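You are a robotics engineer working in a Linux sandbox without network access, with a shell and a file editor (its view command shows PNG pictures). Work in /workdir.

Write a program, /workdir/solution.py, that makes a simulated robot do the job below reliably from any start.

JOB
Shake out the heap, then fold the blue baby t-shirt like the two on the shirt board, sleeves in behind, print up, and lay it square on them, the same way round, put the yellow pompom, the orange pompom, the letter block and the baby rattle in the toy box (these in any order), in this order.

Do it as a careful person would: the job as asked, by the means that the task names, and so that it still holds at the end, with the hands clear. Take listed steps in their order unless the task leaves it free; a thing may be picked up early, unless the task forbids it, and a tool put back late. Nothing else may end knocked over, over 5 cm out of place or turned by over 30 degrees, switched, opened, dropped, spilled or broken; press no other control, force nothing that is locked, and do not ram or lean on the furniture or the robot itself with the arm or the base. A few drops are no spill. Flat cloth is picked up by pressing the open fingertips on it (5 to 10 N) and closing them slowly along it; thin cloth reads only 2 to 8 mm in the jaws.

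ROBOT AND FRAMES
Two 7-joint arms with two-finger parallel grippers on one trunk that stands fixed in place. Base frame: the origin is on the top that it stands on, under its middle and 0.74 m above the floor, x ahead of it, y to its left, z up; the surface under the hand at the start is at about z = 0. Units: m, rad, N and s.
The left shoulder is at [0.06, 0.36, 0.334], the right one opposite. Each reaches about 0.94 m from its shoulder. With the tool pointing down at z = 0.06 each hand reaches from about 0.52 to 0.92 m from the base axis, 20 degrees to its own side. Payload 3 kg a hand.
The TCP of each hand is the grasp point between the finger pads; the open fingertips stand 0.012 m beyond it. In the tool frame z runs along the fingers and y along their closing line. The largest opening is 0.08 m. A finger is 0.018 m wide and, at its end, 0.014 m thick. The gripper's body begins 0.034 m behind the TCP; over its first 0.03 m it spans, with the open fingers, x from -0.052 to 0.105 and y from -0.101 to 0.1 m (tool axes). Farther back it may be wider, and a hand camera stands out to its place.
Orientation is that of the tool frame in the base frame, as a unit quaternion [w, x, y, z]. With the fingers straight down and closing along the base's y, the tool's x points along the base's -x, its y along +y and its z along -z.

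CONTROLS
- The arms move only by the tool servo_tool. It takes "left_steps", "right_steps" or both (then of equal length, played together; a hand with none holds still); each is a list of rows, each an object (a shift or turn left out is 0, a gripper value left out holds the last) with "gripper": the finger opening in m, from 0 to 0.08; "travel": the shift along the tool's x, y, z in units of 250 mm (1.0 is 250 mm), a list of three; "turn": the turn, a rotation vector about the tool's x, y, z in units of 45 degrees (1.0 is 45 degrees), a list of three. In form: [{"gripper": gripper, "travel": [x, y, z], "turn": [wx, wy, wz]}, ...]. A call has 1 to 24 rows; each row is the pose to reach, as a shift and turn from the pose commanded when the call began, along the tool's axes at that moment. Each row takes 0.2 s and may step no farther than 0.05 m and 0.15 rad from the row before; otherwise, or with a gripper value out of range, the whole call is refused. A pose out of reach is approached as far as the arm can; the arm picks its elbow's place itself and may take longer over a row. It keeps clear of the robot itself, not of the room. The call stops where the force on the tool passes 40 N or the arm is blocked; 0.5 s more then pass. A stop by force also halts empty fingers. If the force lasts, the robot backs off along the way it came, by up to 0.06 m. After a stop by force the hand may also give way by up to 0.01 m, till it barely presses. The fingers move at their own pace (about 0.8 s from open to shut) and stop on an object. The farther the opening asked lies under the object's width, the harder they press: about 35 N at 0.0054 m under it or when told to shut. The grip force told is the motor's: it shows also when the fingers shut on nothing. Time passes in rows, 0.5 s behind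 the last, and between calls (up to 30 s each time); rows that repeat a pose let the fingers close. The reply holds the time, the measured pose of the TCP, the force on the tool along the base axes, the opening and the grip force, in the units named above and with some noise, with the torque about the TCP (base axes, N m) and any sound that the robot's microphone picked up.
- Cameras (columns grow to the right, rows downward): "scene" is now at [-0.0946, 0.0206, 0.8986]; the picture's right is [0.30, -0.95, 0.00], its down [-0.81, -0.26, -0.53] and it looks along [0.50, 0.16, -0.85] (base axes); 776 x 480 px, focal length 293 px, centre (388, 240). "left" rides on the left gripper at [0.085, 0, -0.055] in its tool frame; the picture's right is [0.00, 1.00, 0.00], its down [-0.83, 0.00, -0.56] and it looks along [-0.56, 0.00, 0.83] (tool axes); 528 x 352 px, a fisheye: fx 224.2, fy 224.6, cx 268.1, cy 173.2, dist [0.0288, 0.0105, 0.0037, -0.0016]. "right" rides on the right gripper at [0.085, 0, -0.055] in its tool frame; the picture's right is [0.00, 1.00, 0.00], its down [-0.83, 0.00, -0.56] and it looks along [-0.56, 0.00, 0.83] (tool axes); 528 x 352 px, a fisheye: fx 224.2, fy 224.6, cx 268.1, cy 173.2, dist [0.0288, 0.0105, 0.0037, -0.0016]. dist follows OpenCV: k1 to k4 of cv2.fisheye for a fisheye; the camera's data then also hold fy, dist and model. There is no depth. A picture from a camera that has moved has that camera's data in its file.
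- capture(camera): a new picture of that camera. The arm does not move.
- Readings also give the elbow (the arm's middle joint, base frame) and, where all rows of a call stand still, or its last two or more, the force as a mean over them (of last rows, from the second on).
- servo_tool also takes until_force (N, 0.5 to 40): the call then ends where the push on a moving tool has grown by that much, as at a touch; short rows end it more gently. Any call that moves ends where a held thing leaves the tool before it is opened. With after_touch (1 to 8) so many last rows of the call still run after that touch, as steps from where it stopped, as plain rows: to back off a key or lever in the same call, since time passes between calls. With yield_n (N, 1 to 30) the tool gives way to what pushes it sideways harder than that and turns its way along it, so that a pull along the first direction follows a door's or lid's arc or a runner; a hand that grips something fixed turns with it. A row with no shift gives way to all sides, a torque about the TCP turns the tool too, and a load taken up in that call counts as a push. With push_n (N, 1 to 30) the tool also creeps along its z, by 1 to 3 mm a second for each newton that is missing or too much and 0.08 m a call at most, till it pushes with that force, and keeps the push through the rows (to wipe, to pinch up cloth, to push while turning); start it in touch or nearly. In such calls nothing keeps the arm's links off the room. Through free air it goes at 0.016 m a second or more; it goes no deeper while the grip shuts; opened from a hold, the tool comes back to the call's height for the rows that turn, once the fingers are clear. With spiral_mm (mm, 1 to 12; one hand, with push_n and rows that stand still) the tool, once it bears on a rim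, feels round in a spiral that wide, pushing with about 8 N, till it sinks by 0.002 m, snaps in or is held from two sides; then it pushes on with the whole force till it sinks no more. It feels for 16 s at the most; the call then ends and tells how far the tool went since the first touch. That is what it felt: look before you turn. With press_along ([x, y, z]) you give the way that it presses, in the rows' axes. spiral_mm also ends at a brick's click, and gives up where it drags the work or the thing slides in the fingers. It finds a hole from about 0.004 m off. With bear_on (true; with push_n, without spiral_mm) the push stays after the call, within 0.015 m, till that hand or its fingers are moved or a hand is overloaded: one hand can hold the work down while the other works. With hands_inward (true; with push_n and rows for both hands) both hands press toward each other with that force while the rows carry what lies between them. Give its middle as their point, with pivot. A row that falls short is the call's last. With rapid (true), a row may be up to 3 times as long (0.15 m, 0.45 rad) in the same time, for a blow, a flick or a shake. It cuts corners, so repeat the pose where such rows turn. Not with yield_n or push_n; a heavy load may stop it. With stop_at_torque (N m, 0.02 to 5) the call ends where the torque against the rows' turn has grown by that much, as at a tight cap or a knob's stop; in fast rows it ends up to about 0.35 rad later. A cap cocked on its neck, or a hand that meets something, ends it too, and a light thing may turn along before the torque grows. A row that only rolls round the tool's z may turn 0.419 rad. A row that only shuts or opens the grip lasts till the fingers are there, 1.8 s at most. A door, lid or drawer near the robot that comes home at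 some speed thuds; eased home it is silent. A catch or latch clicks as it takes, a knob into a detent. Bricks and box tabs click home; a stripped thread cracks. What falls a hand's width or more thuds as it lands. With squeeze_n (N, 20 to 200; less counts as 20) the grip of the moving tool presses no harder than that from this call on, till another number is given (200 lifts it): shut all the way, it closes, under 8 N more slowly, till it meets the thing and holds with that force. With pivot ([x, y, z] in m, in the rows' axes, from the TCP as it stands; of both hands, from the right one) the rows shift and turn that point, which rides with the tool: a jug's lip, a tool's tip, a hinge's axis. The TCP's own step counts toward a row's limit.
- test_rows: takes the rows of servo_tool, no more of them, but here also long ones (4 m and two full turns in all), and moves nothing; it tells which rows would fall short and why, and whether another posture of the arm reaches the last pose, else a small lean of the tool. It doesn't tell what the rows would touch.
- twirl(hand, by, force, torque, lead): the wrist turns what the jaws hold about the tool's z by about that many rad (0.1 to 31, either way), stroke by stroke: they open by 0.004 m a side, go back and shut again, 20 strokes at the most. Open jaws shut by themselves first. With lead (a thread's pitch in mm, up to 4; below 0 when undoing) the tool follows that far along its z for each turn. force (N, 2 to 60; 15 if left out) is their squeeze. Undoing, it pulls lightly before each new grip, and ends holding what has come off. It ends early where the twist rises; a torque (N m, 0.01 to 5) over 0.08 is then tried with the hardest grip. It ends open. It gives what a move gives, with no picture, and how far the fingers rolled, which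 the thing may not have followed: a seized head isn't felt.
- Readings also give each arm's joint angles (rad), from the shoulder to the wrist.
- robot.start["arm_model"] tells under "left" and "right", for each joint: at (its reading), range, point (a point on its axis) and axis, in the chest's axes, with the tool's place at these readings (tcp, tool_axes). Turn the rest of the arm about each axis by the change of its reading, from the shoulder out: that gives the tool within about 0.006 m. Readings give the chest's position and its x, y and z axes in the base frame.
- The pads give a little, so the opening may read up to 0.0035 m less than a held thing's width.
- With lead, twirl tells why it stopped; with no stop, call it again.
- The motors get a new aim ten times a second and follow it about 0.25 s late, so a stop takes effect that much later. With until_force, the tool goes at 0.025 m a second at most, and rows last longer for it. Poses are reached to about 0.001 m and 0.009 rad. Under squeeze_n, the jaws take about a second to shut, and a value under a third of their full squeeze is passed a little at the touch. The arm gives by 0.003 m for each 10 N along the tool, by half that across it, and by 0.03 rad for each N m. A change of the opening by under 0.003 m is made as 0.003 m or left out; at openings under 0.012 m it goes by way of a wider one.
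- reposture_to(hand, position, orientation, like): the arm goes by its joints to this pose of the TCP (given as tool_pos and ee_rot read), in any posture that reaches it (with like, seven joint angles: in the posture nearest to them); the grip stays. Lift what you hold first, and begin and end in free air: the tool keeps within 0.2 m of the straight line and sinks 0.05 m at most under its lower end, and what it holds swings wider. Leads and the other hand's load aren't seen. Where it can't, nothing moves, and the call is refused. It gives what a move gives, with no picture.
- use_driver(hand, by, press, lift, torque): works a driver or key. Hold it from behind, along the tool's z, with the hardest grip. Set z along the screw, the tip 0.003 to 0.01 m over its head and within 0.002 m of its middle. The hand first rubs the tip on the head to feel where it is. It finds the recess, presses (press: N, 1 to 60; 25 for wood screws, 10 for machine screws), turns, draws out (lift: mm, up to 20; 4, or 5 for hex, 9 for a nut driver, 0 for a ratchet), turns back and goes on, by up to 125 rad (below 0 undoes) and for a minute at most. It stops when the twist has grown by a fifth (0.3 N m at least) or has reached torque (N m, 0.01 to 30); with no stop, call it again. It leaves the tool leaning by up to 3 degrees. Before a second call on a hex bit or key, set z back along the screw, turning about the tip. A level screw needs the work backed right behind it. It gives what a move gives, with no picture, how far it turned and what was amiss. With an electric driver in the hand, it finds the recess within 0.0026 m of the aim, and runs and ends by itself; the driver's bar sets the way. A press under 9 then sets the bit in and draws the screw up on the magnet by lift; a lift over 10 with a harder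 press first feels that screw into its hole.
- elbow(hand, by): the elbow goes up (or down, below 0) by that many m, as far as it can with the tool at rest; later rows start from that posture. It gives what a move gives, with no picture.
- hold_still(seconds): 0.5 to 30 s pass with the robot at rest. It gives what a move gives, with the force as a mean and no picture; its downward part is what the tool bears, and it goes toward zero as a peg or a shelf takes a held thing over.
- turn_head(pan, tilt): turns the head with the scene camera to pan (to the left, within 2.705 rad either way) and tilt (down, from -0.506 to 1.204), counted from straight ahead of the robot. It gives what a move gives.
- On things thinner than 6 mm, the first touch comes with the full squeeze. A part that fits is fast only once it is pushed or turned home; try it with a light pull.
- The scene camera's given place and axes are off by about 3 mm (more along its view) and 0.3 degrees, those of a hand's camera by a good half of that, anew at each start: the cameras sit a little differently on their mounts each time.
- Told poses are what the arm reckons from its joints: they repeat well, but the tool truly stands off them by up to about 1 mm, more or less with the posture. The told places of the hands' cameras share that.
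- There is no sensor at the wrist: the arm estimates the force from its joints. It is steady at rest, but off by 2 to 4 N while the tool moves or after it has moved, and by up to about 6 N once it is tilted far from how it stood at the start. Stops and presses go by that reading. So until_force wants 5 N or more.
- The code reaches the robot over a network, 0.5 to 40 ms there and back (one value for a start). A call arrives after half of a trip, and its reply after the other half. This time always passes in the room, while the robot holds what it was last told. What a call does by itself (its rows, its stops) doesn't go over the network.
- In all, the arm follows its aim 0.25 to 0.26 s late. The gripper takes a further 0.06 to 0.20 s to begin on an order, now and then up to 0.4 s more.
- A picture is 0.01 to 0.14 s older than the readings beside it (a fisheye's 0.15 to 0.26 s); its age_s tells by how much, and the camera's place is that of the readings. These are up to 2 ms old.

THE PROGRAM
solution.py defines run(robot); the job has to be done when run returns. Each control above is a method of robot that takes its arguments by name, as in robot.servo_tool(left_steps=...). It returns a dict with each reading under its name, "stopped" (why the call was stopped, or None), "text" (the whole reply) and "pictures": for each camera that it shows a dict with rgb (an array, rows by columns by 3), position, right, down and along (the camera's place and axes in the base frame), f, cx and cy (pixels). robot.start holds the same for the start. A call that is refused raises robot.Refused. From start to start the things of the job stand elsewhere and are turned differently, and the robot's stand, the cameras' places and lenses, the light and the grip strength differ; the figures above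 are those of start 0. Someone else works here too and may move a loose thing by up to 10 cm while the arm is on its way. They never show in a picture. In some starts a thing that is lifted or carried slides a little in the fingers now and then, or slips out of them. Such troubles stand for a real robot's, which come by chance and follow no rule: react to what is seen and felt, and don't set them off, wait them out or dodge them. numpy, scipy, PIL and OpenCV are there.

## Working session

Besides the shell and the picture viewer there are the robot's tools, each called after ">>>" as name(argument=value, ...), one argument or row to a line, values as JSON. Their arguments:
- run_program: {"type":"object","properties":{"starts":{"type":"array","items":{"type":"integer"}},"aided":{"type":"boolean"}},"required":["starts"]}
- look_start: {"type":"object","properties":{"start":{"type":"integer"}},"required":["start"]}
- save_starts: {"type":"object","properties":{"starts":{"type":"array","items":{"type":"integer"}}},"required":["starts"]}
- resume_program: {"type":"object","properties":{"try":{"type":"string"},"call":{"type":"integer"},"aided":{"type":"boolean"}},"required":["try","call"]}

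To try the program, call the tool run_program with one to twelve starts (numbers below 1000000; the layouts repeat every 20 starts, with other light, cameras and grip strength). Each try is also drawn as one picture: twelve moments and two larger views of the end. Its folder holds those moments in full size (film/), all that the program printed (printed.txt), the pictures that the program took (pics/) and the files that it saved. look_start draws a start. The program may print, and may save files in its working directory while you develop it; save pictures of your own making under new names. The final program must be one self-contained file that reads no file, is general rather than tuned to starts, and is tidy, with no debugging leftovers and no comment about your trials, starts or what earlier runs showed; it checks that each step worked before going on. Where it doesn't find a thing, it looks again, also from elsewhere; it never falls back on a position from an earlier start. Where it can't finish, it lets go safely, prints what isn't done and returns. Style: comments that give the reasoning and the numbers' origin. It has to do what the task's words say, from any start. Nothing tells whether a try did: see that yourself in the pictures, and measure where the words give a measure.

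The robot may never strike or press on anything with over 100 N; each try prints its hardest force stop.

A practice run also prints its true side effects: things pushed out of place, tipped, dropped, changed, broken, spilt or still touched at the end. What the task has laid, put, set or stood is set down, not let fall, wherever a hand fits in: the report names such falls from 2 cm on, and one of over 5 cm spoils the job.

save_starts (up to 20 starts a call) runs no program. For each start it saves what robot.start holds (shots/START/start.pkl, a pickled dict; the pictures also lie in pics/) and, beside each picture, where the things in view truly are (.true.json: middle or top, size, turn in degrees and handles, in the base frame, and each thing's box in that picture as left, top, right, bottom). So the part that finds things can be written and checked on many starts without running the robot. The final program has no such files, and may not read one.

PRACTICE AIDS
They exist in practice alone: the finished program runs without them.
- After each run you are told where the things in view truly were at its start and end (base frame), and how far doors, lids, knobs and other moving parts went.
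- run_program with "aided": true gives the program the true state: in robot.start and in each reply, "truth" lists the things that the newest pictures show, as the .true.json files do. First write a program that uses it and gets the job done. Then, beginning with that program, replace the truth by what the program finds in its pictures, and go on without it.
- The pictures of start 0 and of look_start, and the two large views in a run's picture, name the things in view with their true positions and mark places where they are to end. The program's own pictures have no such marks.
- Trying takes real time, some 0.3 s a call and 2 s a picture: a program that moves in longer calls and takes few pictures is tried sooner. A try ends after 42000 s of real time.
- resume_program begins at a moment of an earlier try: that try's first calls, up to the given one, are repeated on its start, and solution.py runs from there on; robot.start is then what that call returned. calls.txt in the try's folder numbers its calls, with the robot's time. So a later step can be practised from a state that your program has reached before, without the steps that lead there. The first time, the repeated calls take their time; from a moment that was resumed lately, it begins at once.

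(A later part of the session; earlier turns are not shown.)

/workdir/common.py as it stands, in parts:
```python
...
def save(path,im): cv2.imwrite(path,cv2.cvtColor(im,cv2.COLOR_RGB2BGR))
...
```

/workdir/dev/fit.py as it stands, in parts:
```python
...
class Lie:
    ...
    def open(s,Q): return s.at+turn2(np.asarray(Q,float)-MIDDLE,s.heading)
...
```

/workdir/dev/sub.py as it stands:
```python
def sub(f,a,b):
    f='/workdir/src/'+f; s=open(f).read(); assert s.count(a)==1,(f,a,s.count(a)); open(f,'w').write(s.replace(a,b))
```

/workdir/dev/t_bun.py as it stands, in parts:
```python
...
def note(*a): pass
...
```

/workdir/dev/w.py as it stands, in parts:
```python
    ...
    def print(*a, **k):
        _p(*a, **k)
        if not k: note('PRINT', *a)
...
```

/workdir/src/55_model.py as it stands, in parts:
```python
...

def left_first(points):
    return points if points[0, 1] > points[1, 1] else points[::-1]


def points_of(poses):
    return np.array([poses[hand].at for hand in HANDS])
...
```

```bash
cd /workdir; cat src/40_rig.py src/52_board.py
```

```text
# ---------------------------------------------------------------- moving

STRAIGHT_DOWN = np.diag([-1.0, 1.0, -1.0])
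FINGERTIP = 0.012       # the fingertips stand this far beyond the TCP
WRIST = 0.22            # and the wrist this far behind it
WRIST_RANGE = 2.3       # the last joint turns 2.9 either way, but near its ends the elbow swings out


class Pose:
    """A hand pointing down: TCP, the bearing toward which its camera looks, and the lean of its top.

    The jaws close across that bearing. `grip` None keeps the opening.
    """

    def __init__(self, at, z, facing, grip=None, lean=(0, 0)):
        self.at, self.z, self.facing = np.array(at, float), float(z), float(facing)
        self.grip, self.lean = grip, np.array(lean, float)

    def but(self, **changes):
        return Pose(**{**vars(self), **changes})

    def raised(self, z):
        """The pose backed off along the fingers to height z."""
        return self.but(at=self.at + self.lean * (z - self.z), z=z)

    def axes(self):
        tip = Rotation.from_rotvec([-self.lean[1], self.lean[0], 0]) * Rotation.from_rotvec([0, 0, self.facing])
        return tip.as_matrix() @ STRAIGHT_DOWN


# At rest the hands are out of the scene camera's view of the middle of the desk, with the elbows up.
PARKED = {'left': Pose((0.38, 0.36), 0.3, -0.8, 0.04), 'right': Pose((0.42, -0.52), 0.3, 0.4, 0.04)}
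RESTING = {'left': [0, -0.7, 0, 2.8, 0, 1.0, -0.8], 'right': [-0.4, -0.45, 0, 2.6, 0, 1.0, -0.8]}
RESTING_ELBOW = {'left': np.array([-0.08, 0.36, 0.63]), 'right': np.array([0, -0.335, 0.655])}


def wrist_middle(hand, at):
    """The facing at which the last joint stands in the middle of its useful range."""
    return bearing(at - SHOULDER[hand]) + (-0.4 if hand == 'left' else 0.4)


def wrist_turn(hand, pose):
    return wrap(pose.facing - wrist_middle(hand, pose.at))


def facing_for(hand, at, closing, like=None):
    """Of the two facings that close the jaws along a bearing, the one nearer to `like` or to mid-range."""
    middle = wrist_middle(hand, at)
    like = middle if like is None else like
    options = [f for f in (closing - np.pi / 2, closing + np.pi / 2) if abs(wrap(f - middle)) < WRIST_RANGE]
    return min(options, key=lambda f: abs(wrap(f - like)))


def lack(gap, wanted):
    """The cost of a gap that is too small; costs are squared lengths."""
    return np.maximum(wanted - gap, 0) ** 2


def strain(hand, wrist, z):
    """The cost of having a wrist over a point and its TCP at height z.

    Upper arm and forearm span 0.69, the wrist stands 0.1 beyond them, and at z = 0.127 it is level with
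    the shoulder. The gaps that it wants from both shoulders and the trunk, and their weights, are fitted
    to test_rows: at a cost of 0.03 ** 2 half of all poses fail.
    """
    reach, farthest = length(wrist - SHOULDER[hand]), 0.1 + np.sqrt(0.69 ** 2 - (z - 0.127) ** 2)
    return (6 * lack(farthest, reach) + 0.17 * lack(reach, 0.31) + 3 * lack(reach, 0.27)
            + 0.17 * lack(length(wrist + SHOULDER[hand] * (-1, 1)), 0.26) + 0.08 * lack(length(wrist), 0.23))


def jostling(left, right):
    """The cost, fitted likewise, of each wrist's nearness to the other wrist and to the other arm."""
    cost = 0.05 * lack(length(left - right), 0.26)
    for shoulder, wrist, other in ((SHOULDER['left'], left, right), (SHOULDER['right'], right, left)):
        arm, other = wrist - shoulder, other - shoulder
        nearest = arm * np.clip((arm * other).sum(-1) / length(arm) ** 2, 0, 1)[..., None]
        cost = cost + 0.03 * lack(length(other - nearest), 0.16)
    return cost


def between(hand, a, b, t):
    """A point on the way from a to b; it goes round the hand's shoulder instead of passing close to it."""
    a, b = a - SHOULDER[hand], b - SHOULDER[hand]
    point = a + t * (b - a)
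    return SHOULDER[hand] + point * max(1, min(length(a), length(b), 0.36) / length(point))


def unfolded(hand, pose):
    """The pose, leant away from the shoulder if the wrist is within 0.28 of it, where the elbow is bent to its limit."""
    arm = pose.at + WRIST * pose.lean - SHOULDER[hand]
    return pose.but(lean=pose.lean + unit(bearing(arm)) * max(0.28 - length(arm), 0) / WRIST)


def overhead(hand, at, z):
    """The pose in which a hand's camera looks nearly straight down on a point, from 0.08 over z."""
    out = unit(bearing(at - SHOULDER[hand]))
    return Pose(at + 0.05 * out, z, bearing(out), 0.04, 0.35 * out)


def each(poses, change):
    return {hand: change(pose) for hand, pose in poses.items()}


def thinned(poses, count):
    """At most so many of the poses, evenly picked and with the last one."""
    return [poses[round(k)] for k in np.linspace(len(poses) - 1, 0, min(count, len(poses)))[::-1]]


class Rig:
    """The robot, commanded by lists of poses for one hand or both."""

    def __init__(self, robot):
        self.robot, self.state = robot, robot.start

    def call(self, tool, **arguments):
        try:
            reply = getattr(self.robot, tool)(**arguments)
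        except self.robot.Refused as refusal:
            raise Setback(f'{tool} was refused: {refusal}') from refusal
        if 'left_tool_pos' in reply:
            self.state = reply
        return reply

    def picture(self, camera):
        return self.call('capture', camera=camera)['pictures'][camera]

    def opening(self, hand):
        return self.state[hand + '_gripper_width']

    def measured(self, hand):
        w, x, y, z = self.state[hand + '_ee_rot']
        return np.array(self.state[hand + '_tool_pos'], float), Rotation.from_quat([x, y, z, w]).as_matrix()

    def pose(self, hand):
        tcp, axes = self.measured(hand)
        top = -axes[:2, 2]
        lean = top * np.arcsin(min(length(top), 1)) / max(length(top), 1e-9)
        level = Rotation.from_rotvec([lean[1], -lean[0], 0]).as_matrix() @ axes
        return Pose(tcp[:2], tcp[2], bearing(-level[:2, 0]), lean=lean)

    def miss(self, hand, pose):
        """How far a hand is from a pose; a turn counts by how far it moves the ends of the gripper's body."""
        tcp, axes = self.measured(hand)
        return max(length(tcp - np.r_[pose.at, pose.z]), 0.1 * Rotation.from_matrix(axes.T @ pose.axes()).magnitude())

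    def paths(self, goals, step, turn):
        """Poses from where the hands are through their goals, in step with each other.

        A wrist turns through the middle of its range, never across the gap between its ends.
        """
        goals = {hand: [poses] if isinstance(poses, Pose) else poses for hand, poses in goals.items()}
        last, paths = {hand: self.pose(hand) for hand in goals}, {hand: [] for hand in goals}
        for stage in zip(*goals.values()):
            legs, count = [], 1
            for hand, b in zip(goals, stage):
                a = last[hand]
                swing = wrap(wrist_middle(hand, b.at) - wrist_middle(hand, a.at)) + wrist_turn(hand, b) - wrist_turn(hand, a)
                pace = 8 * length(np.diff([between(hand, a.at, b.at, t / 8) for t in range(9)], axis=0)).max()
                count = max(count, np.hypot(pace, b.z - a.z) / step,
                            np.hypot(swing, length(b.lean - a.lean)) / turn)
                legs.append((hand, a, b, swing))
                last[hand] = b
            for hand, a, b, swing in legs:
                paths[hand] += [Pose(between(hand, a.at, b.at, t), a.z + t * (b.z - a.z), a.facing + t * swing, b.grip,
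                                     a.lean + t * (b.lean - a.lean))
                                for t in np.linspace(0, 1, int(np.ceil(count)) + 1)[1:]]
        return paths

    def rows(self, hand, poses):
        """Poses as the servo's rows: along the tool's axes, in units of 0.25 m and 45 degrees."""
        tcp, axes = self.measured(hand)
        return [{'travel': (axes.T @ (np.r_[pose.at, pose.z] - tcp) / 0.25).tolist(),
                 'turn': (Rotation.from_matrix(axes.T @ pose.axes()).as_rotvec() / (np.pi / 4)).tolist(),
                 **({} if pose.grip is None else {'gripper': float(pose.grip)})} for pose in poses]

    def reaches(self, goals):
        """Whether the arms can come to rest in these poses, one after the other.

        Near each other they need more than one row to make way, so each pose is asked twice and the second
        answer counts. Four rows lead up to the first pose, so that the wrists turn the right way round.
        """
        lead, rows = self.paths(each(goals, lambda poses: poses[0]), step=0.05, turn=0.2), {}
        for hand, poses in goals.items():
            poses = poses[:2] + thinned(poses[2:], 8)
            rows[hand + '_steps'] = self.rows(hand, thinned(lead[hand], 4) + [pose for pose in poses for _ in range(2)])
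        last = len(rows[hand + '_steps'])
        short = ','.join(re.findall(r'fall short: row ([\d, ]+)', self.call('test_rows', **rows)['text']))
        return not set(map(int, re.findall(r'\d+', short))) & set(range(last, last - 2 * len(poses), -2))

    def play(self, paths, **options):
        """Send rows, 24 to a call; gives the reason if the robot stopped."""
        for first in range(0, len(next(iter(paths.values()))), 24):
            rows = {hand + '_steps': self.rows(hand, path[first:first + 24]) for hand, path in paths.items()}
            stopped = self.call('servo_tool', **rows, **options)['stopped']
            if stopped:
                return stopped
        return None

    def move(self, goals, step=0.04, rest=0):
        """Go through the goals. The steps stay a little under the servo's limits of 0.05 m and 0.15 rad.

        An arm that has to make way for the other falls behind and ends the call; the rest then goes slower.
        """
        paths, delays = self.paths(goals, step, 0.125), 0
        while count := len(next(iter(paths.values()))):
            part = each(paths, lambda path: (path + path[-1:] * rest)[:24])
            stopped = self.play(part)
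            misses = np.max([[self.miss(hand, pose) for pose in path] for hand, path in part.items()], 0)
            if not stopped and misses[-1] < (0.006 if delays < 2 else 0.02):
                paths = each(paths, lambda path: path[24:])
            elif delays == 4 or re.search('force|outside', stopped or ''):
                raise Setback(f'the hands did not get where they were sent: {stopped}')
            else:
                delays += 1
                paths = self.paths(each(paths, lambda path: path[min(misses.argmin() + 1, count - 1):]), 0.018, 0.07)

    def aim_for(self, goals, **options):
        """Go as far toward the goals as the arms can, where it doesn't matter exactly how far that is."""
        with contextlib.suppress(Setback):
            self.move(goals, **options)

    def park(self, hands=HANDS):
        """Bring empty hands to their rest, by the joints where an arm has wound itself up."""
        goals = {hand: [unfolded(hand, self.pose(hand).raised(max(self.pose(hand).z, 0.12))), PARKED[hand]] for hand in hands}
        if self.reaches(goals):
            self.play(self.paths(goals, 0.04, 0.14))
        for hand in [*hands, *hands]:
            rest = PARKED[hand]
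            if length(self.pose(hand).at - rest.at) > 0.02 or length(self.state[hand + '_elbow'] - RESTING_ELBOW[hand]) > 0.13:
                x, y, z, w = Rotation.from_matrix(rest.axes()).as_quat()
                if self.pose(hand).z < 0.2:
                    self.aim_for({hand: unfolded(hand, self.pose(hand).raised(0.2).but(grip=rest.grip))})
                with contextlib.suppress(Setback):
                    self.call('reposture_to', hand=hand, position=[*rest.at, rest.z], orientation=[w, x, y, z], like=RESTING[hand])

    def view_from(self, pose):
        """Bring the right hand's camera to a pose; an arm that gets stuck starts anew from its rest."""
        self.aim_for({'right': pose}, rest=1)
        if self.miss('right', pose) > 0.05:
            self.park(['right'])
            self.aim_for({'right': pose}, rest=1)

    def feel_down(self, goals):
        """Lower the hands to their goals or to the first touch; 6 N is just over the reading's error."""
        return bool(self.play(self.paths(goals, 0.01, 0.1), until_force=6))

    def grip(self, openings, **options):
        self.call('servo_tool', **{hand + '_steps': [{'gripper': float(v)}] for hand, v in openings.items()}, **options)


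# ---------------------------------------------------------------- sliding the shirt board

# A push is given by the edge that is pushed (its bearing in the board's axes), the bend of the board's way in rad/m
# and its length. It goes square to that edge, so the fingertips need no friction.
PUSHES = np.array([(edge, bend, run) for edge in np.arange(4) * np.pi / 2 for bend in np.arange(-5.5, 5.6, 0.5)
                   for run in np.arange(0.015, 0.31, 0.007)])
# The hand leans away so that its camera clears the pile, also with the blue shirt on it. At this height the
# fingertips then pass 0.001 over the desk, and they meet the board when the TCP is 0.009 from its edge.
PUSH_LEAN, PUSH_HEIGHT, PUSH_GAP = 0.4, 0.0155, 0.009
PUSH_COST = 0.01 ** 2   # one more push is worth it to end 0.007 nearer to the goal


def pushed(place, pushes, part):
    """The board's place after a part of each push; at -1, the place from which the push leads to `place`."""
    edge, bend, run = pushes.T
    turn = part * run * bend
    chord = part * run * np.sinc(turn / (2 * np.pi))
    return Place(place.at - chord[..., None] * unit(place.heading + edge + turn / 2), place.heading + turn)


def pushing_point(place, pushes, gap=PUSH_GAP):
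    """The TCP's point at the board's edge, heading outward.

    The board's friction acts at its corners, so a line of force about 0.125 ** 2 * bend beside the middle gives
    that bend. The board stays flush with both fingertips while that line passes between them.
    """
    edge, bend, _ = pushes.T
    depth, width = (np.abs(unit(edge + turn)) @ BOARD_SIZE / 2 for turn in (0, np.pi / 2))
    aside = np.clip(0.125 ** 2 * bend, 0.052 - width, width - 0.052)
    return Place(Place(place.at, place.heading + edge).world(np.stack([depth + gap, aside], -1)), place.heading + edge)


def coordinates(place):
    """Places as points in which a turn counts by how far it moves the board's sides."""
    return np.concatenate([place.at, 0.1 * unit(place.heading)], -1)


class Board:
    """The shirt board is slid aside to make room for the flat shirt, fetched for the left hand, and put back.

    The right hand pushes it by an edge with both fingertips, so that the pile isn't touched.
    """

    def __init__(self, rig, desk):
        self.rig, self.desk, self.home, self.failed_edge = rig, desk, None, None

    def find(self):
        for shift in (0, 0.08, -0.06):
            known = self.desk.pile
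            self.rig.view_from(overhead('right', known.at + (shift, 0), 0.3 + abs(shift)))
            pile = find_pile([self.rig.picture('right')])
            if pile:
                # A print that lies astray on the board may suggest the wrong end for the collars.
                self.desk.place_pile(Place(pile.at, known.heading + wrap(pile.heading - known.heading, np.pi)))
                note('board', pile.at, np.degrees(self.desk.pile.heading).round(1))
                return self.desk.pile
        raise Setback('the pile of folded shirts was not found')

    def effort(self, room, start, pushes, part):
        """The cost of pushes: a little for each, and the gaps that the board, the fingers and the arm lack on the way."""
        worst = 0
        for done in np.linspace(0, part, 4):
            place = pushed(start, pushes, done)
            hand = pushing_point(place, pushes, 0.025)
            wrist = hand.world((WRIST * PUSH_LEAN, 0))
            corners = np.array([place.world(corner) for corner in rectangle(*BOARD_SIZE)])
            fingers = np.array([hand.world((0.01, side)) for side in (-0.055, 0.055)])
            worst = np.maximum(worst, 4 * lack(room(np.vstack([corners, fingers]), 0).min(0), 0.02)
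                               + lack(corners[..., 1].min(0), self.desk.right_end - 0.01) + lack(place.at[..., 0], 0.33)
                               + 4 * lack(self.desk.wall - wrist[..., 0], 0.11)
                               + 2 * lack(length(wrist - SHOULDER['right']), 0.32)
                               + 0.1 * lack(-abs(wrap(hand.heading - wrist_middle('right', hand.at))), 0.1 - WRIST_RANGE))
        return worst + PUSH_COST + 0.0002 * pushes[:, 2]

    def origins(self, room, ends, pushes, most):
        """From where the pushes lead to the ends, cheapest first; both are rows of x, y, heading and cost."""
        found = []
        for part in np.array_split(ends, 1 + len(ends) // 300):
            end = Place(part[:, None, :2], part[:, None, 2])
            start, cost = pushed(end, pushes, -1), part[:, None, 3] + self.effort(room, end, pushes, -1)
            found.append(np.dstack([start.at, start.heading % (2 * np.pi), cost])[cost < most])
        found = np.vstack(found)
        return found[found[:, 3].argsort()]

    def pushes_toward(self, room, goal):
        """The first pushes of the best plans, best first.

        The places that lead to the goal are searched backward, push by push, with one place to a cell of 0.025.
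        A first push counts as leading to such a place at the cost of the miss.
        """
        after = np.column_stack([coordinates(pushed(self.desk.pile, PUSHES, 1)), np.zeros(len(PUSHES))])
        first, rest = self.effort(room, self.desk.pile, PUSHES, 1), np.inf
        found = fresh = np.array([(*goal.at, goal.heading, 0)])
        visited = np.zeros(0)
        for pushes in [PUSHES] + 5 * [PUSHES[::13]]:
            # The cost enters the neighbour search as one more coordinate.
            nodes = np.column_stack([coordinates(Place(found[:, :2], found[:, 2])), np.sqrt(found[:, 3] / 2)])
            rest = np.minimum(rest, 2 * cKDTree(nodes).query(after)[0] ** 2)
            found = self.origins(room, fresh, pushes, min((first + rest).min() - PUSH_COST, 0.04 ** 2))
            cells, firsts = np.unique(np.round(found[:, :3] / (0.025, 0.025, 0.25)) @ (1, 100, 10000), return_index=True)
            fresh, visited = found[firsts[~np.isin(cells, visited)]], np.union1d(visited, cells)
            if not len(found):
                break
        return PUSHES[np.argsort(first + rest)]

    def pusher(self, push, part, gap=PUSH_GAP):
        hand = pushing_point(pushed(self.desk.pile, push, part), push, gap)
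        return Pose(hand.at, PUSH_HEIGHT, hand.heading, 0.08, PUSH_LEAN * unit(hand.heading))

    def push(self, choices):
        """Make the first of the pushes that the arm can do; not at the edge where the last one went wrong."""
        choices, self.failed_edge = choices[choices[:, 0] != self.failed_edge], None
        furniture = functools.partial(room_among, self.desk.fixed)
        for tried, push in enumerate([*choices[:24:12], *choices[:300:12]]):
            if tried == 2:
                # The arm may have wound itself up; from its rest it reaches more.
                self.rig.park(['right'])
            first, last = self.pusher(push, 0, gap=0.025), self.pusher(push, 1, gap=0.02)
            way = [self.pusher(push, part) for part in np.linspace(0, 1, 2 + int(push[2] * max(50, 9 * abs(push[1]))))]
            if min(hand_room(furniture, pose) for pose in (first, *way)) > 0 and self.rig.reaches({'right': [first.but(z=0.15), first, *way]}):
                break
        else:
            raise Setback('the shirt board is out of reach')
        note('push', push, 'to', pushed(self.desk.pile, push, 1).at, np.degrees(pushed(self.desk.pile, push, 1).heading).round(1))
        self.failed_edge = push[0]
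        # The hand comes straight down and goes straight up; along its leaning fingers it might meet the wall.
        self.rig.move({'right': [first.but(z=0.15), first.but(z=0.035)]})
        self.rig.feel_down({'right': first})
        if self.rig.pose('right').z > first.z + 0.003:
            raise Setback('the fingers did not get down beside the shirt board')
        self.home = self.home or self.desk.pile
        self.desk.place_pile(pushed(self.desk.pile, push, 1))
        self.rig.move({'right': [*way, last, last.but(z=0.15)]})
        self.failed_edge = None

    def slide(self, goal, slack, *cloth):
        """Bring the board to a place, keeping clear of the block of any cloth on the desk."""
        note('slide to', goal.at, np.degrees(goal.heading).round())
        room = room_table([*self.desk.blocks, *cloth])
        for pushes in range(12):
            # The longer it takes, the sooner it is good enough.
            if length(coordinates(self.find()) - coordinates(goal)) < slack * max(1, pushes / 6):
                return
            try:
                self.push(self.pushes_toward(room, goal))
            except Setback as setback:
                report(setback)
                self.rig.park(['right'])
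        raise Setback('the shirt board does not go where it is pushed')

    def aside(self):
        """Its place near the desk's end, square to it."""
        return Place((np.clip(self.desk.pile.at[0], 0.4, 0.46), self.desk.right_end + 0.115), np.pi * np.round(self.desk.pile.heading / np.pi))
```

```bash
cd /workdir; cat src/70_toys.py; cat runs/047_start32/printed.txt | tail -20; grep -n -B12 -A6 "SETBACK" runs/047_start32/log.txt | tail -40 | cut -c1-220
```

```text
# ---------------------------------------------------------------- the toys

# Where each toy goes in the box (its axes) and the bearing along which the jaws close there. The
# fingers then have room beside every toy in turn; the pompoms, which roll, come last.
SLOTS = {RATTLE: ((0, -0.042), np.pi / 2), BLOCK: ((-0.008, 0.058), 0),
         YELLOW: ((0.04, 0.018), np.pi / 2), ORANGE: ((-0.04, 0.018), np.pi / 2)}
BOX_INSIDE = BOX_SIZE - 0.006
CARRY_HEIGHT = 0.105    # a held toy hangs up to 0.03 under the TCP and has to clear the rim
RELEASE = 0.013         # the jaws open this much wider than a toy's unsqueezed width to let it go
LEANS = (0, -0.15, 0.15, -0.3, 0.3, -0.45, 0.45)    # about the closing line, so both fingertips stay level


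def ease(pose):
    """How easy a pose is for the right arm, on the scale of a gap in m.

    Its wrist, 0.25 up the tool, is best 0.22 or more from the left shoulder and within 0.76 of its own.
    """
    wrist = pose.at + 0.25 * pose.lean
    excess = max(0.22 - length(wrist - SHOULDER['left']), 0) + max(length(wrist - SHOULDER['right']) - 0.76, 0)
    return -0.1 * excess - 0.008 * length(pose.lean) - 0.001 * abs(wrist_turn('right', pose))


def footprint(toy, flare):
    """Points round a held toy and the fingers, with y along the closing line; fingers thicken upward."""
    fingers = edge_points(rectangle(0.018, toy.width + RELEASE + 2 * flare), 0.009)[0]
    if toy in (YELLOW, ORANGE):
        return np.vstack([fingers, toy.sides[0] / 2 * unit(np.arange(12) * np.pi / 6)])
    return np.vstack([fingers, edge_points(rectangle(*toy.sides), 0.009)[0]])


def gap_to_toys(points, toys):
    gaps = [length(points - place.at) - toy.sides[0] / 2 if toy in (YELLOW, ORANGE) else gap_to(place, toy.sides, points)
            for toy, place in toys.items()]
    return np.min([np.ones(points.shape[:-1]), *gaps], 0).min(-1)


class Toys:
    """The right hand carries the toys, since they lie too near the left arm's foot. The left one watches."""

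    def __init__(self, rig, desk):
        self.rig, self.desk, self.box = rig, desk, desk.box
        self.places, self.set_down = {}, {}

    def in_box(self, place):
        return gap_to(self.box, BOX_INSIDE, place.at) < 0

    def ground(self, place):
        if self.in_box(place):
            return BOX_FLOOR
        return TOY_BOARD_TOP if gap_to(self.desk.toy_board, (0.35, 0.2), place.at) < 0 else 0.0

    def overview(self, shift):
        """Find the box and the toys from the right hand; the other cameras fill in what it misses."""
        self.rig.move({'right': Pose(self.box.at + (-0.09, -0.15) + shift, 0.34, np.pi / 2),
                       'left': Pose(self.box.at + (-0.03, 0.33), 0.4, -np.pi / 2, lean=(0, 0.25))}, rest=1)
        box, self.places = None, {}
        for camera in ('right', 'left', 'scene'):
            pictures = [self.rig.picture(camera)]
            box = box or find_box(pictures)
            self.places = {**find_toys(pictures, box or self.box), **self.places}
            if box and len(self.places) == len(SLOTS):
                break
        if box is None:
            raise Setback('the toy box was not found')
        self.box = box
        # A toy that was felt to land in the box and shows nowhere else lies hidden behind a wall.
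        for toy, own in self.set_down.items():
            self.places.setdefault(toy, Place(box.world(own.at), box.heading + own.heading))

    def room(self, others):
        toys = [(place, toy.sides, self.ground(place) + 2 * toy.half_height) for toy, place in others.items()]
        return functools.partial(room_among, [*self.desk.fixed, (self.box, BOX_SIZE, BOX_RIM), *toys])

    def best(self, options, height):
        """Of (merit, pose) pairs, the best pose that the arm can come down to from that height."""
        options = [(merit + ease(pose), pose) for merit, pose in options if abs(wrist_turn('right', pose)) < WRIST_RANGE]
        for _, pose in sorted(options, key=lambda option: -option[0])[:20]:
            if self.rig.reaches({'right': [pose.raised(height), pose]}):
                return pose
        raise Setback('a toy or its place in the box is out of reach')

    def grasp_pose(self, toy):
        """A pose with room for the hand and for the fingers, which open to 0.011 a side of the toy."""
        place, opening, count = self.places[toy], toy.width + 0.022, {RATTLE: 2, BLOCK: 4}.get(toy, 16)
        others = {other: at for other, at in self.places.items() if other is not toy}
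        # The TCP stays high enough for the gripper's body to pass over the box's rim.
        z = self.ground(place) + max(toy.half_height, 0.021) + (0.006 if toy is BLOCK else 0)
        options = []
        for facing, lean in itertools.product(place.heading + 2 * np.pi * np.arange(count) / count, LEANS):
            pose = Pose(place.at, z, facing, opening, lean * unit(facing))
            fingers = Place(pose.at, facing).world(edge_points(rectangle(0.018, opening + 0.04))[0])
            walls = np.abs(gap_to(self.box, BOX_SIZE, fingers)).min()
            if hand_room(self.room(others), pose) > 0.004:
                options.append((min(gap_to_toys(fingers, others), walls, 0.012), pose))
        return self.best(options, 0.14)

    def pick(self, toy):
        """Grasp a toy where the hand's own camera has just seen it; gives the pose of the grasp."""
        for _ in range(3):
            pose = self.grasp_pose(toy)
            self.rig.move({'right': pose.raised(0.14)}, rest=1)
            seen = find_toys([self.rig.picture('right')], self.box).get(toy)
            if seen is None:
                raise Setback(f'the {toy.name} is no longer where it was seen')
            self.places[toy] = seen
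            askew = wrap(seen.heading - pose.facing, np.pi if toy is RATTLE else np.pi / 2) * (toy in (RATTLE, BLOCK))
            if length(seen.at - pose.at) < 0.015 and abs(askew) < 0.3:
                break
        pose = pose.but(at=seen.at, facing=pose.facing + askew, lean=turned(pose.lean, askew))
        self.rig.move({'right': pose.raised(0.075)})
        self.rig.feel_down({'right': pose})
        if self.rig.pose('right').z > pose.z + 0.005:
            raise Setback(f'the hand stopped short of the {toy.name}')
        self.rig.grip({'right': 0})
        # A pompom squeezes to half its width; a block that reads too wide is held by its corners.
        if not self.holds(toy) or self.rig.opening('right') > toy.width + 0.007:
            raise Setback(f'the jaws did not get the {toy.name}')
        return pose.but(grip=0)

    def holds(self, toy):
        return self.rig.opening('right') > 0.25 * toy.width

    def slot(self, toy, grasp):
        """Where to set the toy down: near its slot, but clear of the walls and of what is in the box."""
        own, closing = SLOTS[toy]
        others = {other: at for other, at in self.places.items() if other is not toy}
        spots = self.box.world(lattice(*2 * [np.arange(-0.064, 0.065, 0.004)]))
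        z, options = grasp.z - self.ground(self.places[toy]) + BOX_FLOOR, []
        # A pompom may be set down at any lean; the others keep near the lean that they were taken at.
        taken = float(grasp.lean @ unit(grasp.facing))
        for quarter in range(4):
            facing = self.box.heading + closing + (quarter + 1) * np.pi / 2
            low, high = (spots[:, None] + turned(footprint(toy, flare), facing) for flare in (0.018, 0.026))
            gap = np.minimum(gap_to_toys(low, others), -gap_to(self.box, BOX_INSIDE, high).max(1))
            merit = np.minimum(gap, 0.007) - 0.05 * length(spots - self.box.world(own)) - 0.003 * (quarter % 2)
            for lean in LEANS if toy in (YELLOW, ORANGE) else taken + np.array([0, -0.12, 0.12]):
                pose = Pose((0, 0), z, facing, 0, lean * unit(facing))
                merits = np.where(hand_room(self.room(others), pose, spots) > 0.002, merit, -1)
                if merits.max() > -0.02:
                    options.append((merits.max(), pose.but(at=spots[merits.argmax()])))
        return self.best(options, CARRY_HEIGHT)

    def lower(self, pose):
        """Lower a held toy till it touches; gives how far over the pose that was."""
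        self.rig.feel_down({'right': pose.raised(pose.z - 0.004)})
        return self.rig.pose('right').z - pose.z

    def let_go(self, opening):
        self.rig.grip({'right': opening})
        self.rig.move({'right': self.rig.pose('right').raised(0.14)})

    def watch(self):
        """The cardboard round the box as the left hand sees it."""
        view = TopView([self.rig.picture('left')], BOX_RIM)
        return (view.cardboard() & view.seen & (gap_to(self.box, BOX_SIZE, GRID) < 0.1)).astype(np.uint8)

    def carry(self, toy):
        before = cv2.dilate(self.watch(), square(5))
        grasp = self.pick(toy)
        self.set_down.pop(toy, None)
        try:
            self.rig.move({'right': grasp.raised(CARRY_HEIGHT)})
            pose = self.slot(toy, grasp)
            self.rig.move({'right': pose.raised(CARRY_HEIGHT)})
            # The hand hides much of the box now, but a box shifted by 0.02 shows more new cardboard than a toy has.
            if (self.watch() > before).sum() * CELL ** 2 > 0.003:
                raise Setback('the toy box has been moved')
            # A toy that has slid in the fingers touches early, but by less than another toy's height.
            if self.lower(pose) > 0.02 or not self.holds(toy):
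                raise Setback(f'the {toy.name} did not get down into the box')
        except Setback:
            if self.holds(toy):
                self.rig.move({'right': [self.rig.pose('right').raised(CARRY_HEIGHT), grasp.raised(CARRY_HEIGHT)]})
                self.lower(grasp)
            raise
        self.set_down[toy] = Place(self.box.own(pose.at), pose.facing - self.box.heading)
        self.let_go(toy.width + RELEASE)

    def put_away(self):
        tries, missing = dict.fromkeys(SLOTS, 0), list(SLOTS)
        shifts = itertools.cycle([(0.06, -0.05), (-0.06, -0.03), (0, 0.04)])
        shift = (0, 0)
        self.rig.park()
        for _ in range(4 * len(SLOTS)):
            try:
                self.overview(shift)
                missing = [toy for toy in SLOTS if toy not in self.places or not self.in_box(self.places[toy])]
                if not missing:
                    return
                shown = [toy for toy in missing if toy in self.places]
                if not shown:
                    raise Setback('a toy was not found')
                toy = min(shown, key=lambda toy: tries[toy] // 2)
                tries[toy] += 1
                self.carry(toy)
                shift = (0, 0)
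            except Setback as setback:
                report(setback)
                self.let_go(0.065)
                self.rig.park()
                shift = next(shifts)
        raise GiveUp('not in the toy box: ' + ', '.join(toy.name for toy in missing))
267-   #269 pic left
268-   #271 [4321s t=419.2] 8 r:[0.232,0.229,0.14] Fz1 w65.5 e0.58  
269-   #272 pic right
270-   #273 [4325s t=420.2] 2 r:[0.235,0.241,0.075] Fz2 w65.5 e0.55  
271-   #274 [4331s t=422.6] 5 until_force r:[0.235,0.246,0.029] Fz1 w65.5 e0.52  
272-   #275 [4338s t=424.3] 1 r:[0.235,0.246,0.029] Fz1 w22.6 e0.52  
273-   #276 [4341s t=425.2] 2 r:[0.234,0.236,0.104] Fz0 w21.8 e0.56  
274-   #278 [4356s t=428.9] 13 r:[0.42,0.3,0.107] Fz1 w21.8 e0.48  
275-   #279 pic left
276-   #280 [4368s t=431.4] 8 until_force r:[0.425,0.3,0.071] Fz1 w21.8 e0.45 stopped in row 5 (right hand): the force on the tool changed by as much as was asked; the commanded pose now l 
277-   #281 [4382s t=434.7] 14 r:[0.234,0.236,0.106] Fz0 w21.8 e0.57  
278-   #282 [4399s t=438.7] 9 until_force r:[0.235,0.247,0.028] Fz0 w21.8 e0.52 stopped in row 9 (right hand): the force on the tool changed by as much as was asked; the commanded pose now l 
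279:SETBACK the orange pompom did not get down into the box
280-   #283 [4405s t=440.4] 1 r:[0.234,0.247,0.028] Fz0 w64.8 e0.52  
281-   #284 [4408s t=441.5] 3 r:[0.234,0.23,0.139] Fz1 w64.8 e0.58  
282-   #286 [4426s t=447.6] 24 l:[0.38,0.361,0.3] Fz-2 w40.0 e0.63 r:[0.418,-0.519,0.304] Fz0 w39.6 e0.65  
283-   #287 [4439s t=452.1] 16 l:[0.449,0.599,0.4] Fz-2 w40.0 e0.66 r:[0.449,0.069,0.338] Fz1 w39.6 e0.64  
284-   #288 pic right
285-   #289 pic left
```

```bash
cd /workdir; cat > strip.py <<'E'
import glob,re
text=''.join(open(f).read() for f in sorted(glob.glob('src/[1-8]*.py')))
lines=[l for l in text.split('\n') if not re.match(r'\s*(if bite > 0\.028: )?note\(',l)]
out='\n'.join(lines)
assert 'note(' not in out
open('final.py','w').write(out)
E
python3 strip.py; python3 -m pyflakes final.py; wc -l final.py; awk 'length>140' final.py | wc -l; awk '{print length}' final.py | sort -n | tail -3; ls runs/047_start32/pics | grep json | tail -14; cat dev/t_mock.py | head -60
```

```text
2048 final.py
5
143
145
151
288_left.json
291_right.json
298_left.json
303_right.json
304_left.json
308_right.json
315_left.json
325_right.json
326_left.json
327_scene.json
328_left.json
331_right.json
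338_left.json
343_right.json
exec(open('/workdir/mock.py').read())
import time
YEL=(230,200,50)
for st in map(int,sys.argv[1:]):
    M=Mock(st); g=Rig(M); d=desk(st); B=Board(g,d); d.place_pile(B.aside()); S=Shirt(g,d); F=Folder(S); K=Stacker(F,B); print('== start',st,'lane',d.lane,'wall',d.wall)
    P=Place((0.3,d.lane-0.22),np.radians(25))
    M.poly=[(P.world(SHIRT.polygon),BLUE)]
    if st==0: 
        blob=S.look_closely(P.world((0.17,0)),0.42); attempt('side',lambda:F.fold_side(P,blob,1,2))
    def show(place,kind):
        M.poly=[(place.world(rectangle(0.332,0.154)),BLUE)] if kind is Strip else [(place.world(BUNDLE*(0.172,0.162)),BLUE),(place.world(rectangle(0.05,0.05)-(0.03,0)),YEL)]
    real=F.slide
    def slide(piece,goal):
        p=real(piece,goal); show(p,type(piece)); return p
    F.slide=slide
    Q=Place(P.world((0.17,0)),P.heading); show(Q,Strip); t=time.time()
    s=attempt('bring',lambda:F.bring(F.look_at(Strip,Q),0.015**2)); print(time.time()-t)
    attempt('cross',lambda:F.turn_over(s.blob,s.place.world(s.grips),s.place.world(CROSS_CREASE),4,STRIP_BITE))
    Q=Place(s.place.world(BUNDLE_AT),s.place.heading+np.pi); show(Q,Bundle); M.z=0.008
    b=attempt('bring',lambda:F.bring(F.look_at(Bundle,Q),0.02**2))
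    d.place_pile(K.dock(b)); attempt('hop',lambda:K.carry_over(b))
python3.13: No module named pyflakes
```

```bash
cd /workdir; python3 - <<'E'
from PIL import Image
d='runs/047_start32/pics/'
ims=[Image.open(d+n+'.png').convert('RGB') for n in ('303_right','315_left','325_right','343_right')]
W,H=ims[0].size
o=Image.new('RGB',(2*W,2*H))
for k,i in enumerate(ims): o.paste(i,((k%2)*W,(k//2)*H))
o.resize((int(2*W*1.3),int(2*H*1.3))).save('pics/a.png')
E
cat > dev/lint.py <<'E'
import ast,sys,re,builtins,symtable
src=open(sys.argv[1]).read(); tree=ast.parse(src)
words=re.findall(r'[A-Za-z_]\w*',src)
from collections import Counter
c=Counter(words)
for n in ast.walk(tree):
    if isinstance(n,(ast.FunctionDef,ast.ClassDef)) and c[n.name]<2 and not n.name.startswith('__'): print('unused def',n.name)
    if isinstance(n,ast.Attribute) and isinstance(n.ctx,ast.Store) and c[n.attr]<2: print('unused attr',n.attr)
    if isinstance(n,ast.FunctionDef):
        st={x.id for x in ast.walk(n) if isinstance(x,ast.Name) and isinstance(x.ctx,ast.Store)}|{a.arg for a in n.args.args}
        ld={x.id for x in ast.walk(n) if isinstance(x,ast.Name) and isinstance(x.ctx,ast.Load)}
        u=st-ld-{'_','self'}
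        if u: print('unused local',n.name,u)
top=symtable.symtable(src,'x','exec'); G={s.get_name() for s in top.get_symbols() if s.is_assigned() or s.is_imported() or s.is_namespace()}
for g in G:
    if c[g]<2: print('unused global',g)
def walk(t):
    for s in t.get_symbols():
        if s.is_global() and s.is_referenced() and s.get_name() not in G and not hasattr(builtins,s.get_name()): print('undefined',t.get_name(),s.get_name())
    for ch in t.get_children(): walk(ch)
walk(top)
E
python3 dev/lint.py final.py; awk 'length>135 {print NR": "length}' final.py
```

```text
unused def left_first
unused local stretch_out {'target', 'cost'}
unused local choose {'target'}
unused global left_first
834: 143
865: 143
1395: 136
1478: 142
1612: 151
1632: 137
1678: 145
```

View /workdir/pics/a.png

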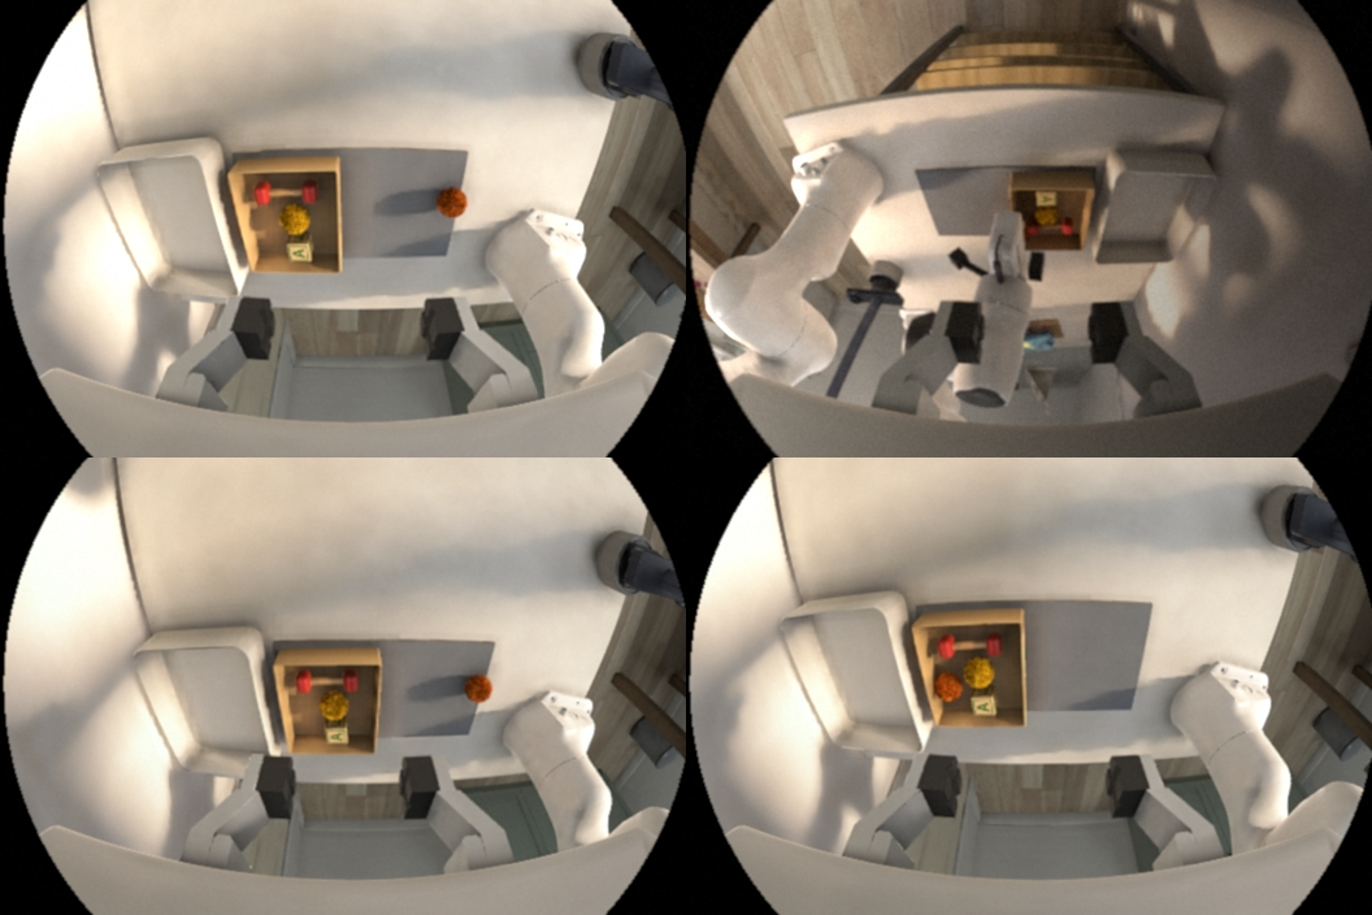

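```bash
cd /workdir; for n in 834 865 1395 1478 1612 1632 1678; do sed -n ${n}p final.py; done; cat > dev/e48b.py <<'E'
import sys; sys.path.insert(0,'dev')
from sub import sub
sub('55_model.py', '''def left_first(points):
    return points if points[0, 1] > points[1, 1] else points[::-1]


''', '')
E
python3 dev/e48b.py; grep -n "stretch to\|note('lay_out'" src/60_shirt.py | cut -c1-60
```

```text
            if min(hand_room(furniture, pose) for pose in (first, *way)) > 0 and self.rig.reaches({'right': [first.but(z=0.15), first, *way]}):
        return Place((np.clip(self.desk.pile.at[0], 0.4, 0.46), self.desk.right_end + 0.115), np.pi * np.round(self.desk.pile.heading / np.pi))
        self.carry({hand: [poses[hand].but(z=0.1, at=poses[hand].at - (0.01 * (hand == 'right'), 0)), hanging[hand]] for hand in HANDS})
                    handicaps = {hold: ROUND_COST * (0.3 * (hold is HEM) + 1.5 * ([hold] == taken[-1:] and not flat) + 2 * (hold in doubtful))
        facing = facing_for('right', start.at, start.heading + np.pi / 2, like=wrist_middle('right', places[3].at) - places[3].heading + start.heading)
                found.append((costs.min() + 0.00003 * wrap(heading - piece.place.heading) ** 2, Place(middles[costs.argmin()], heading)))
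            self.turn_over(blob, place.world([(along[k], side * (out[k] - bite))]), place.world(crease * (1, side)), layers, bite, sleeve * SWAY)
267:                note('stretch to', target.world((0.17, 0
317:                note('lay_out', HOLDS.index(hold), 'to',
```

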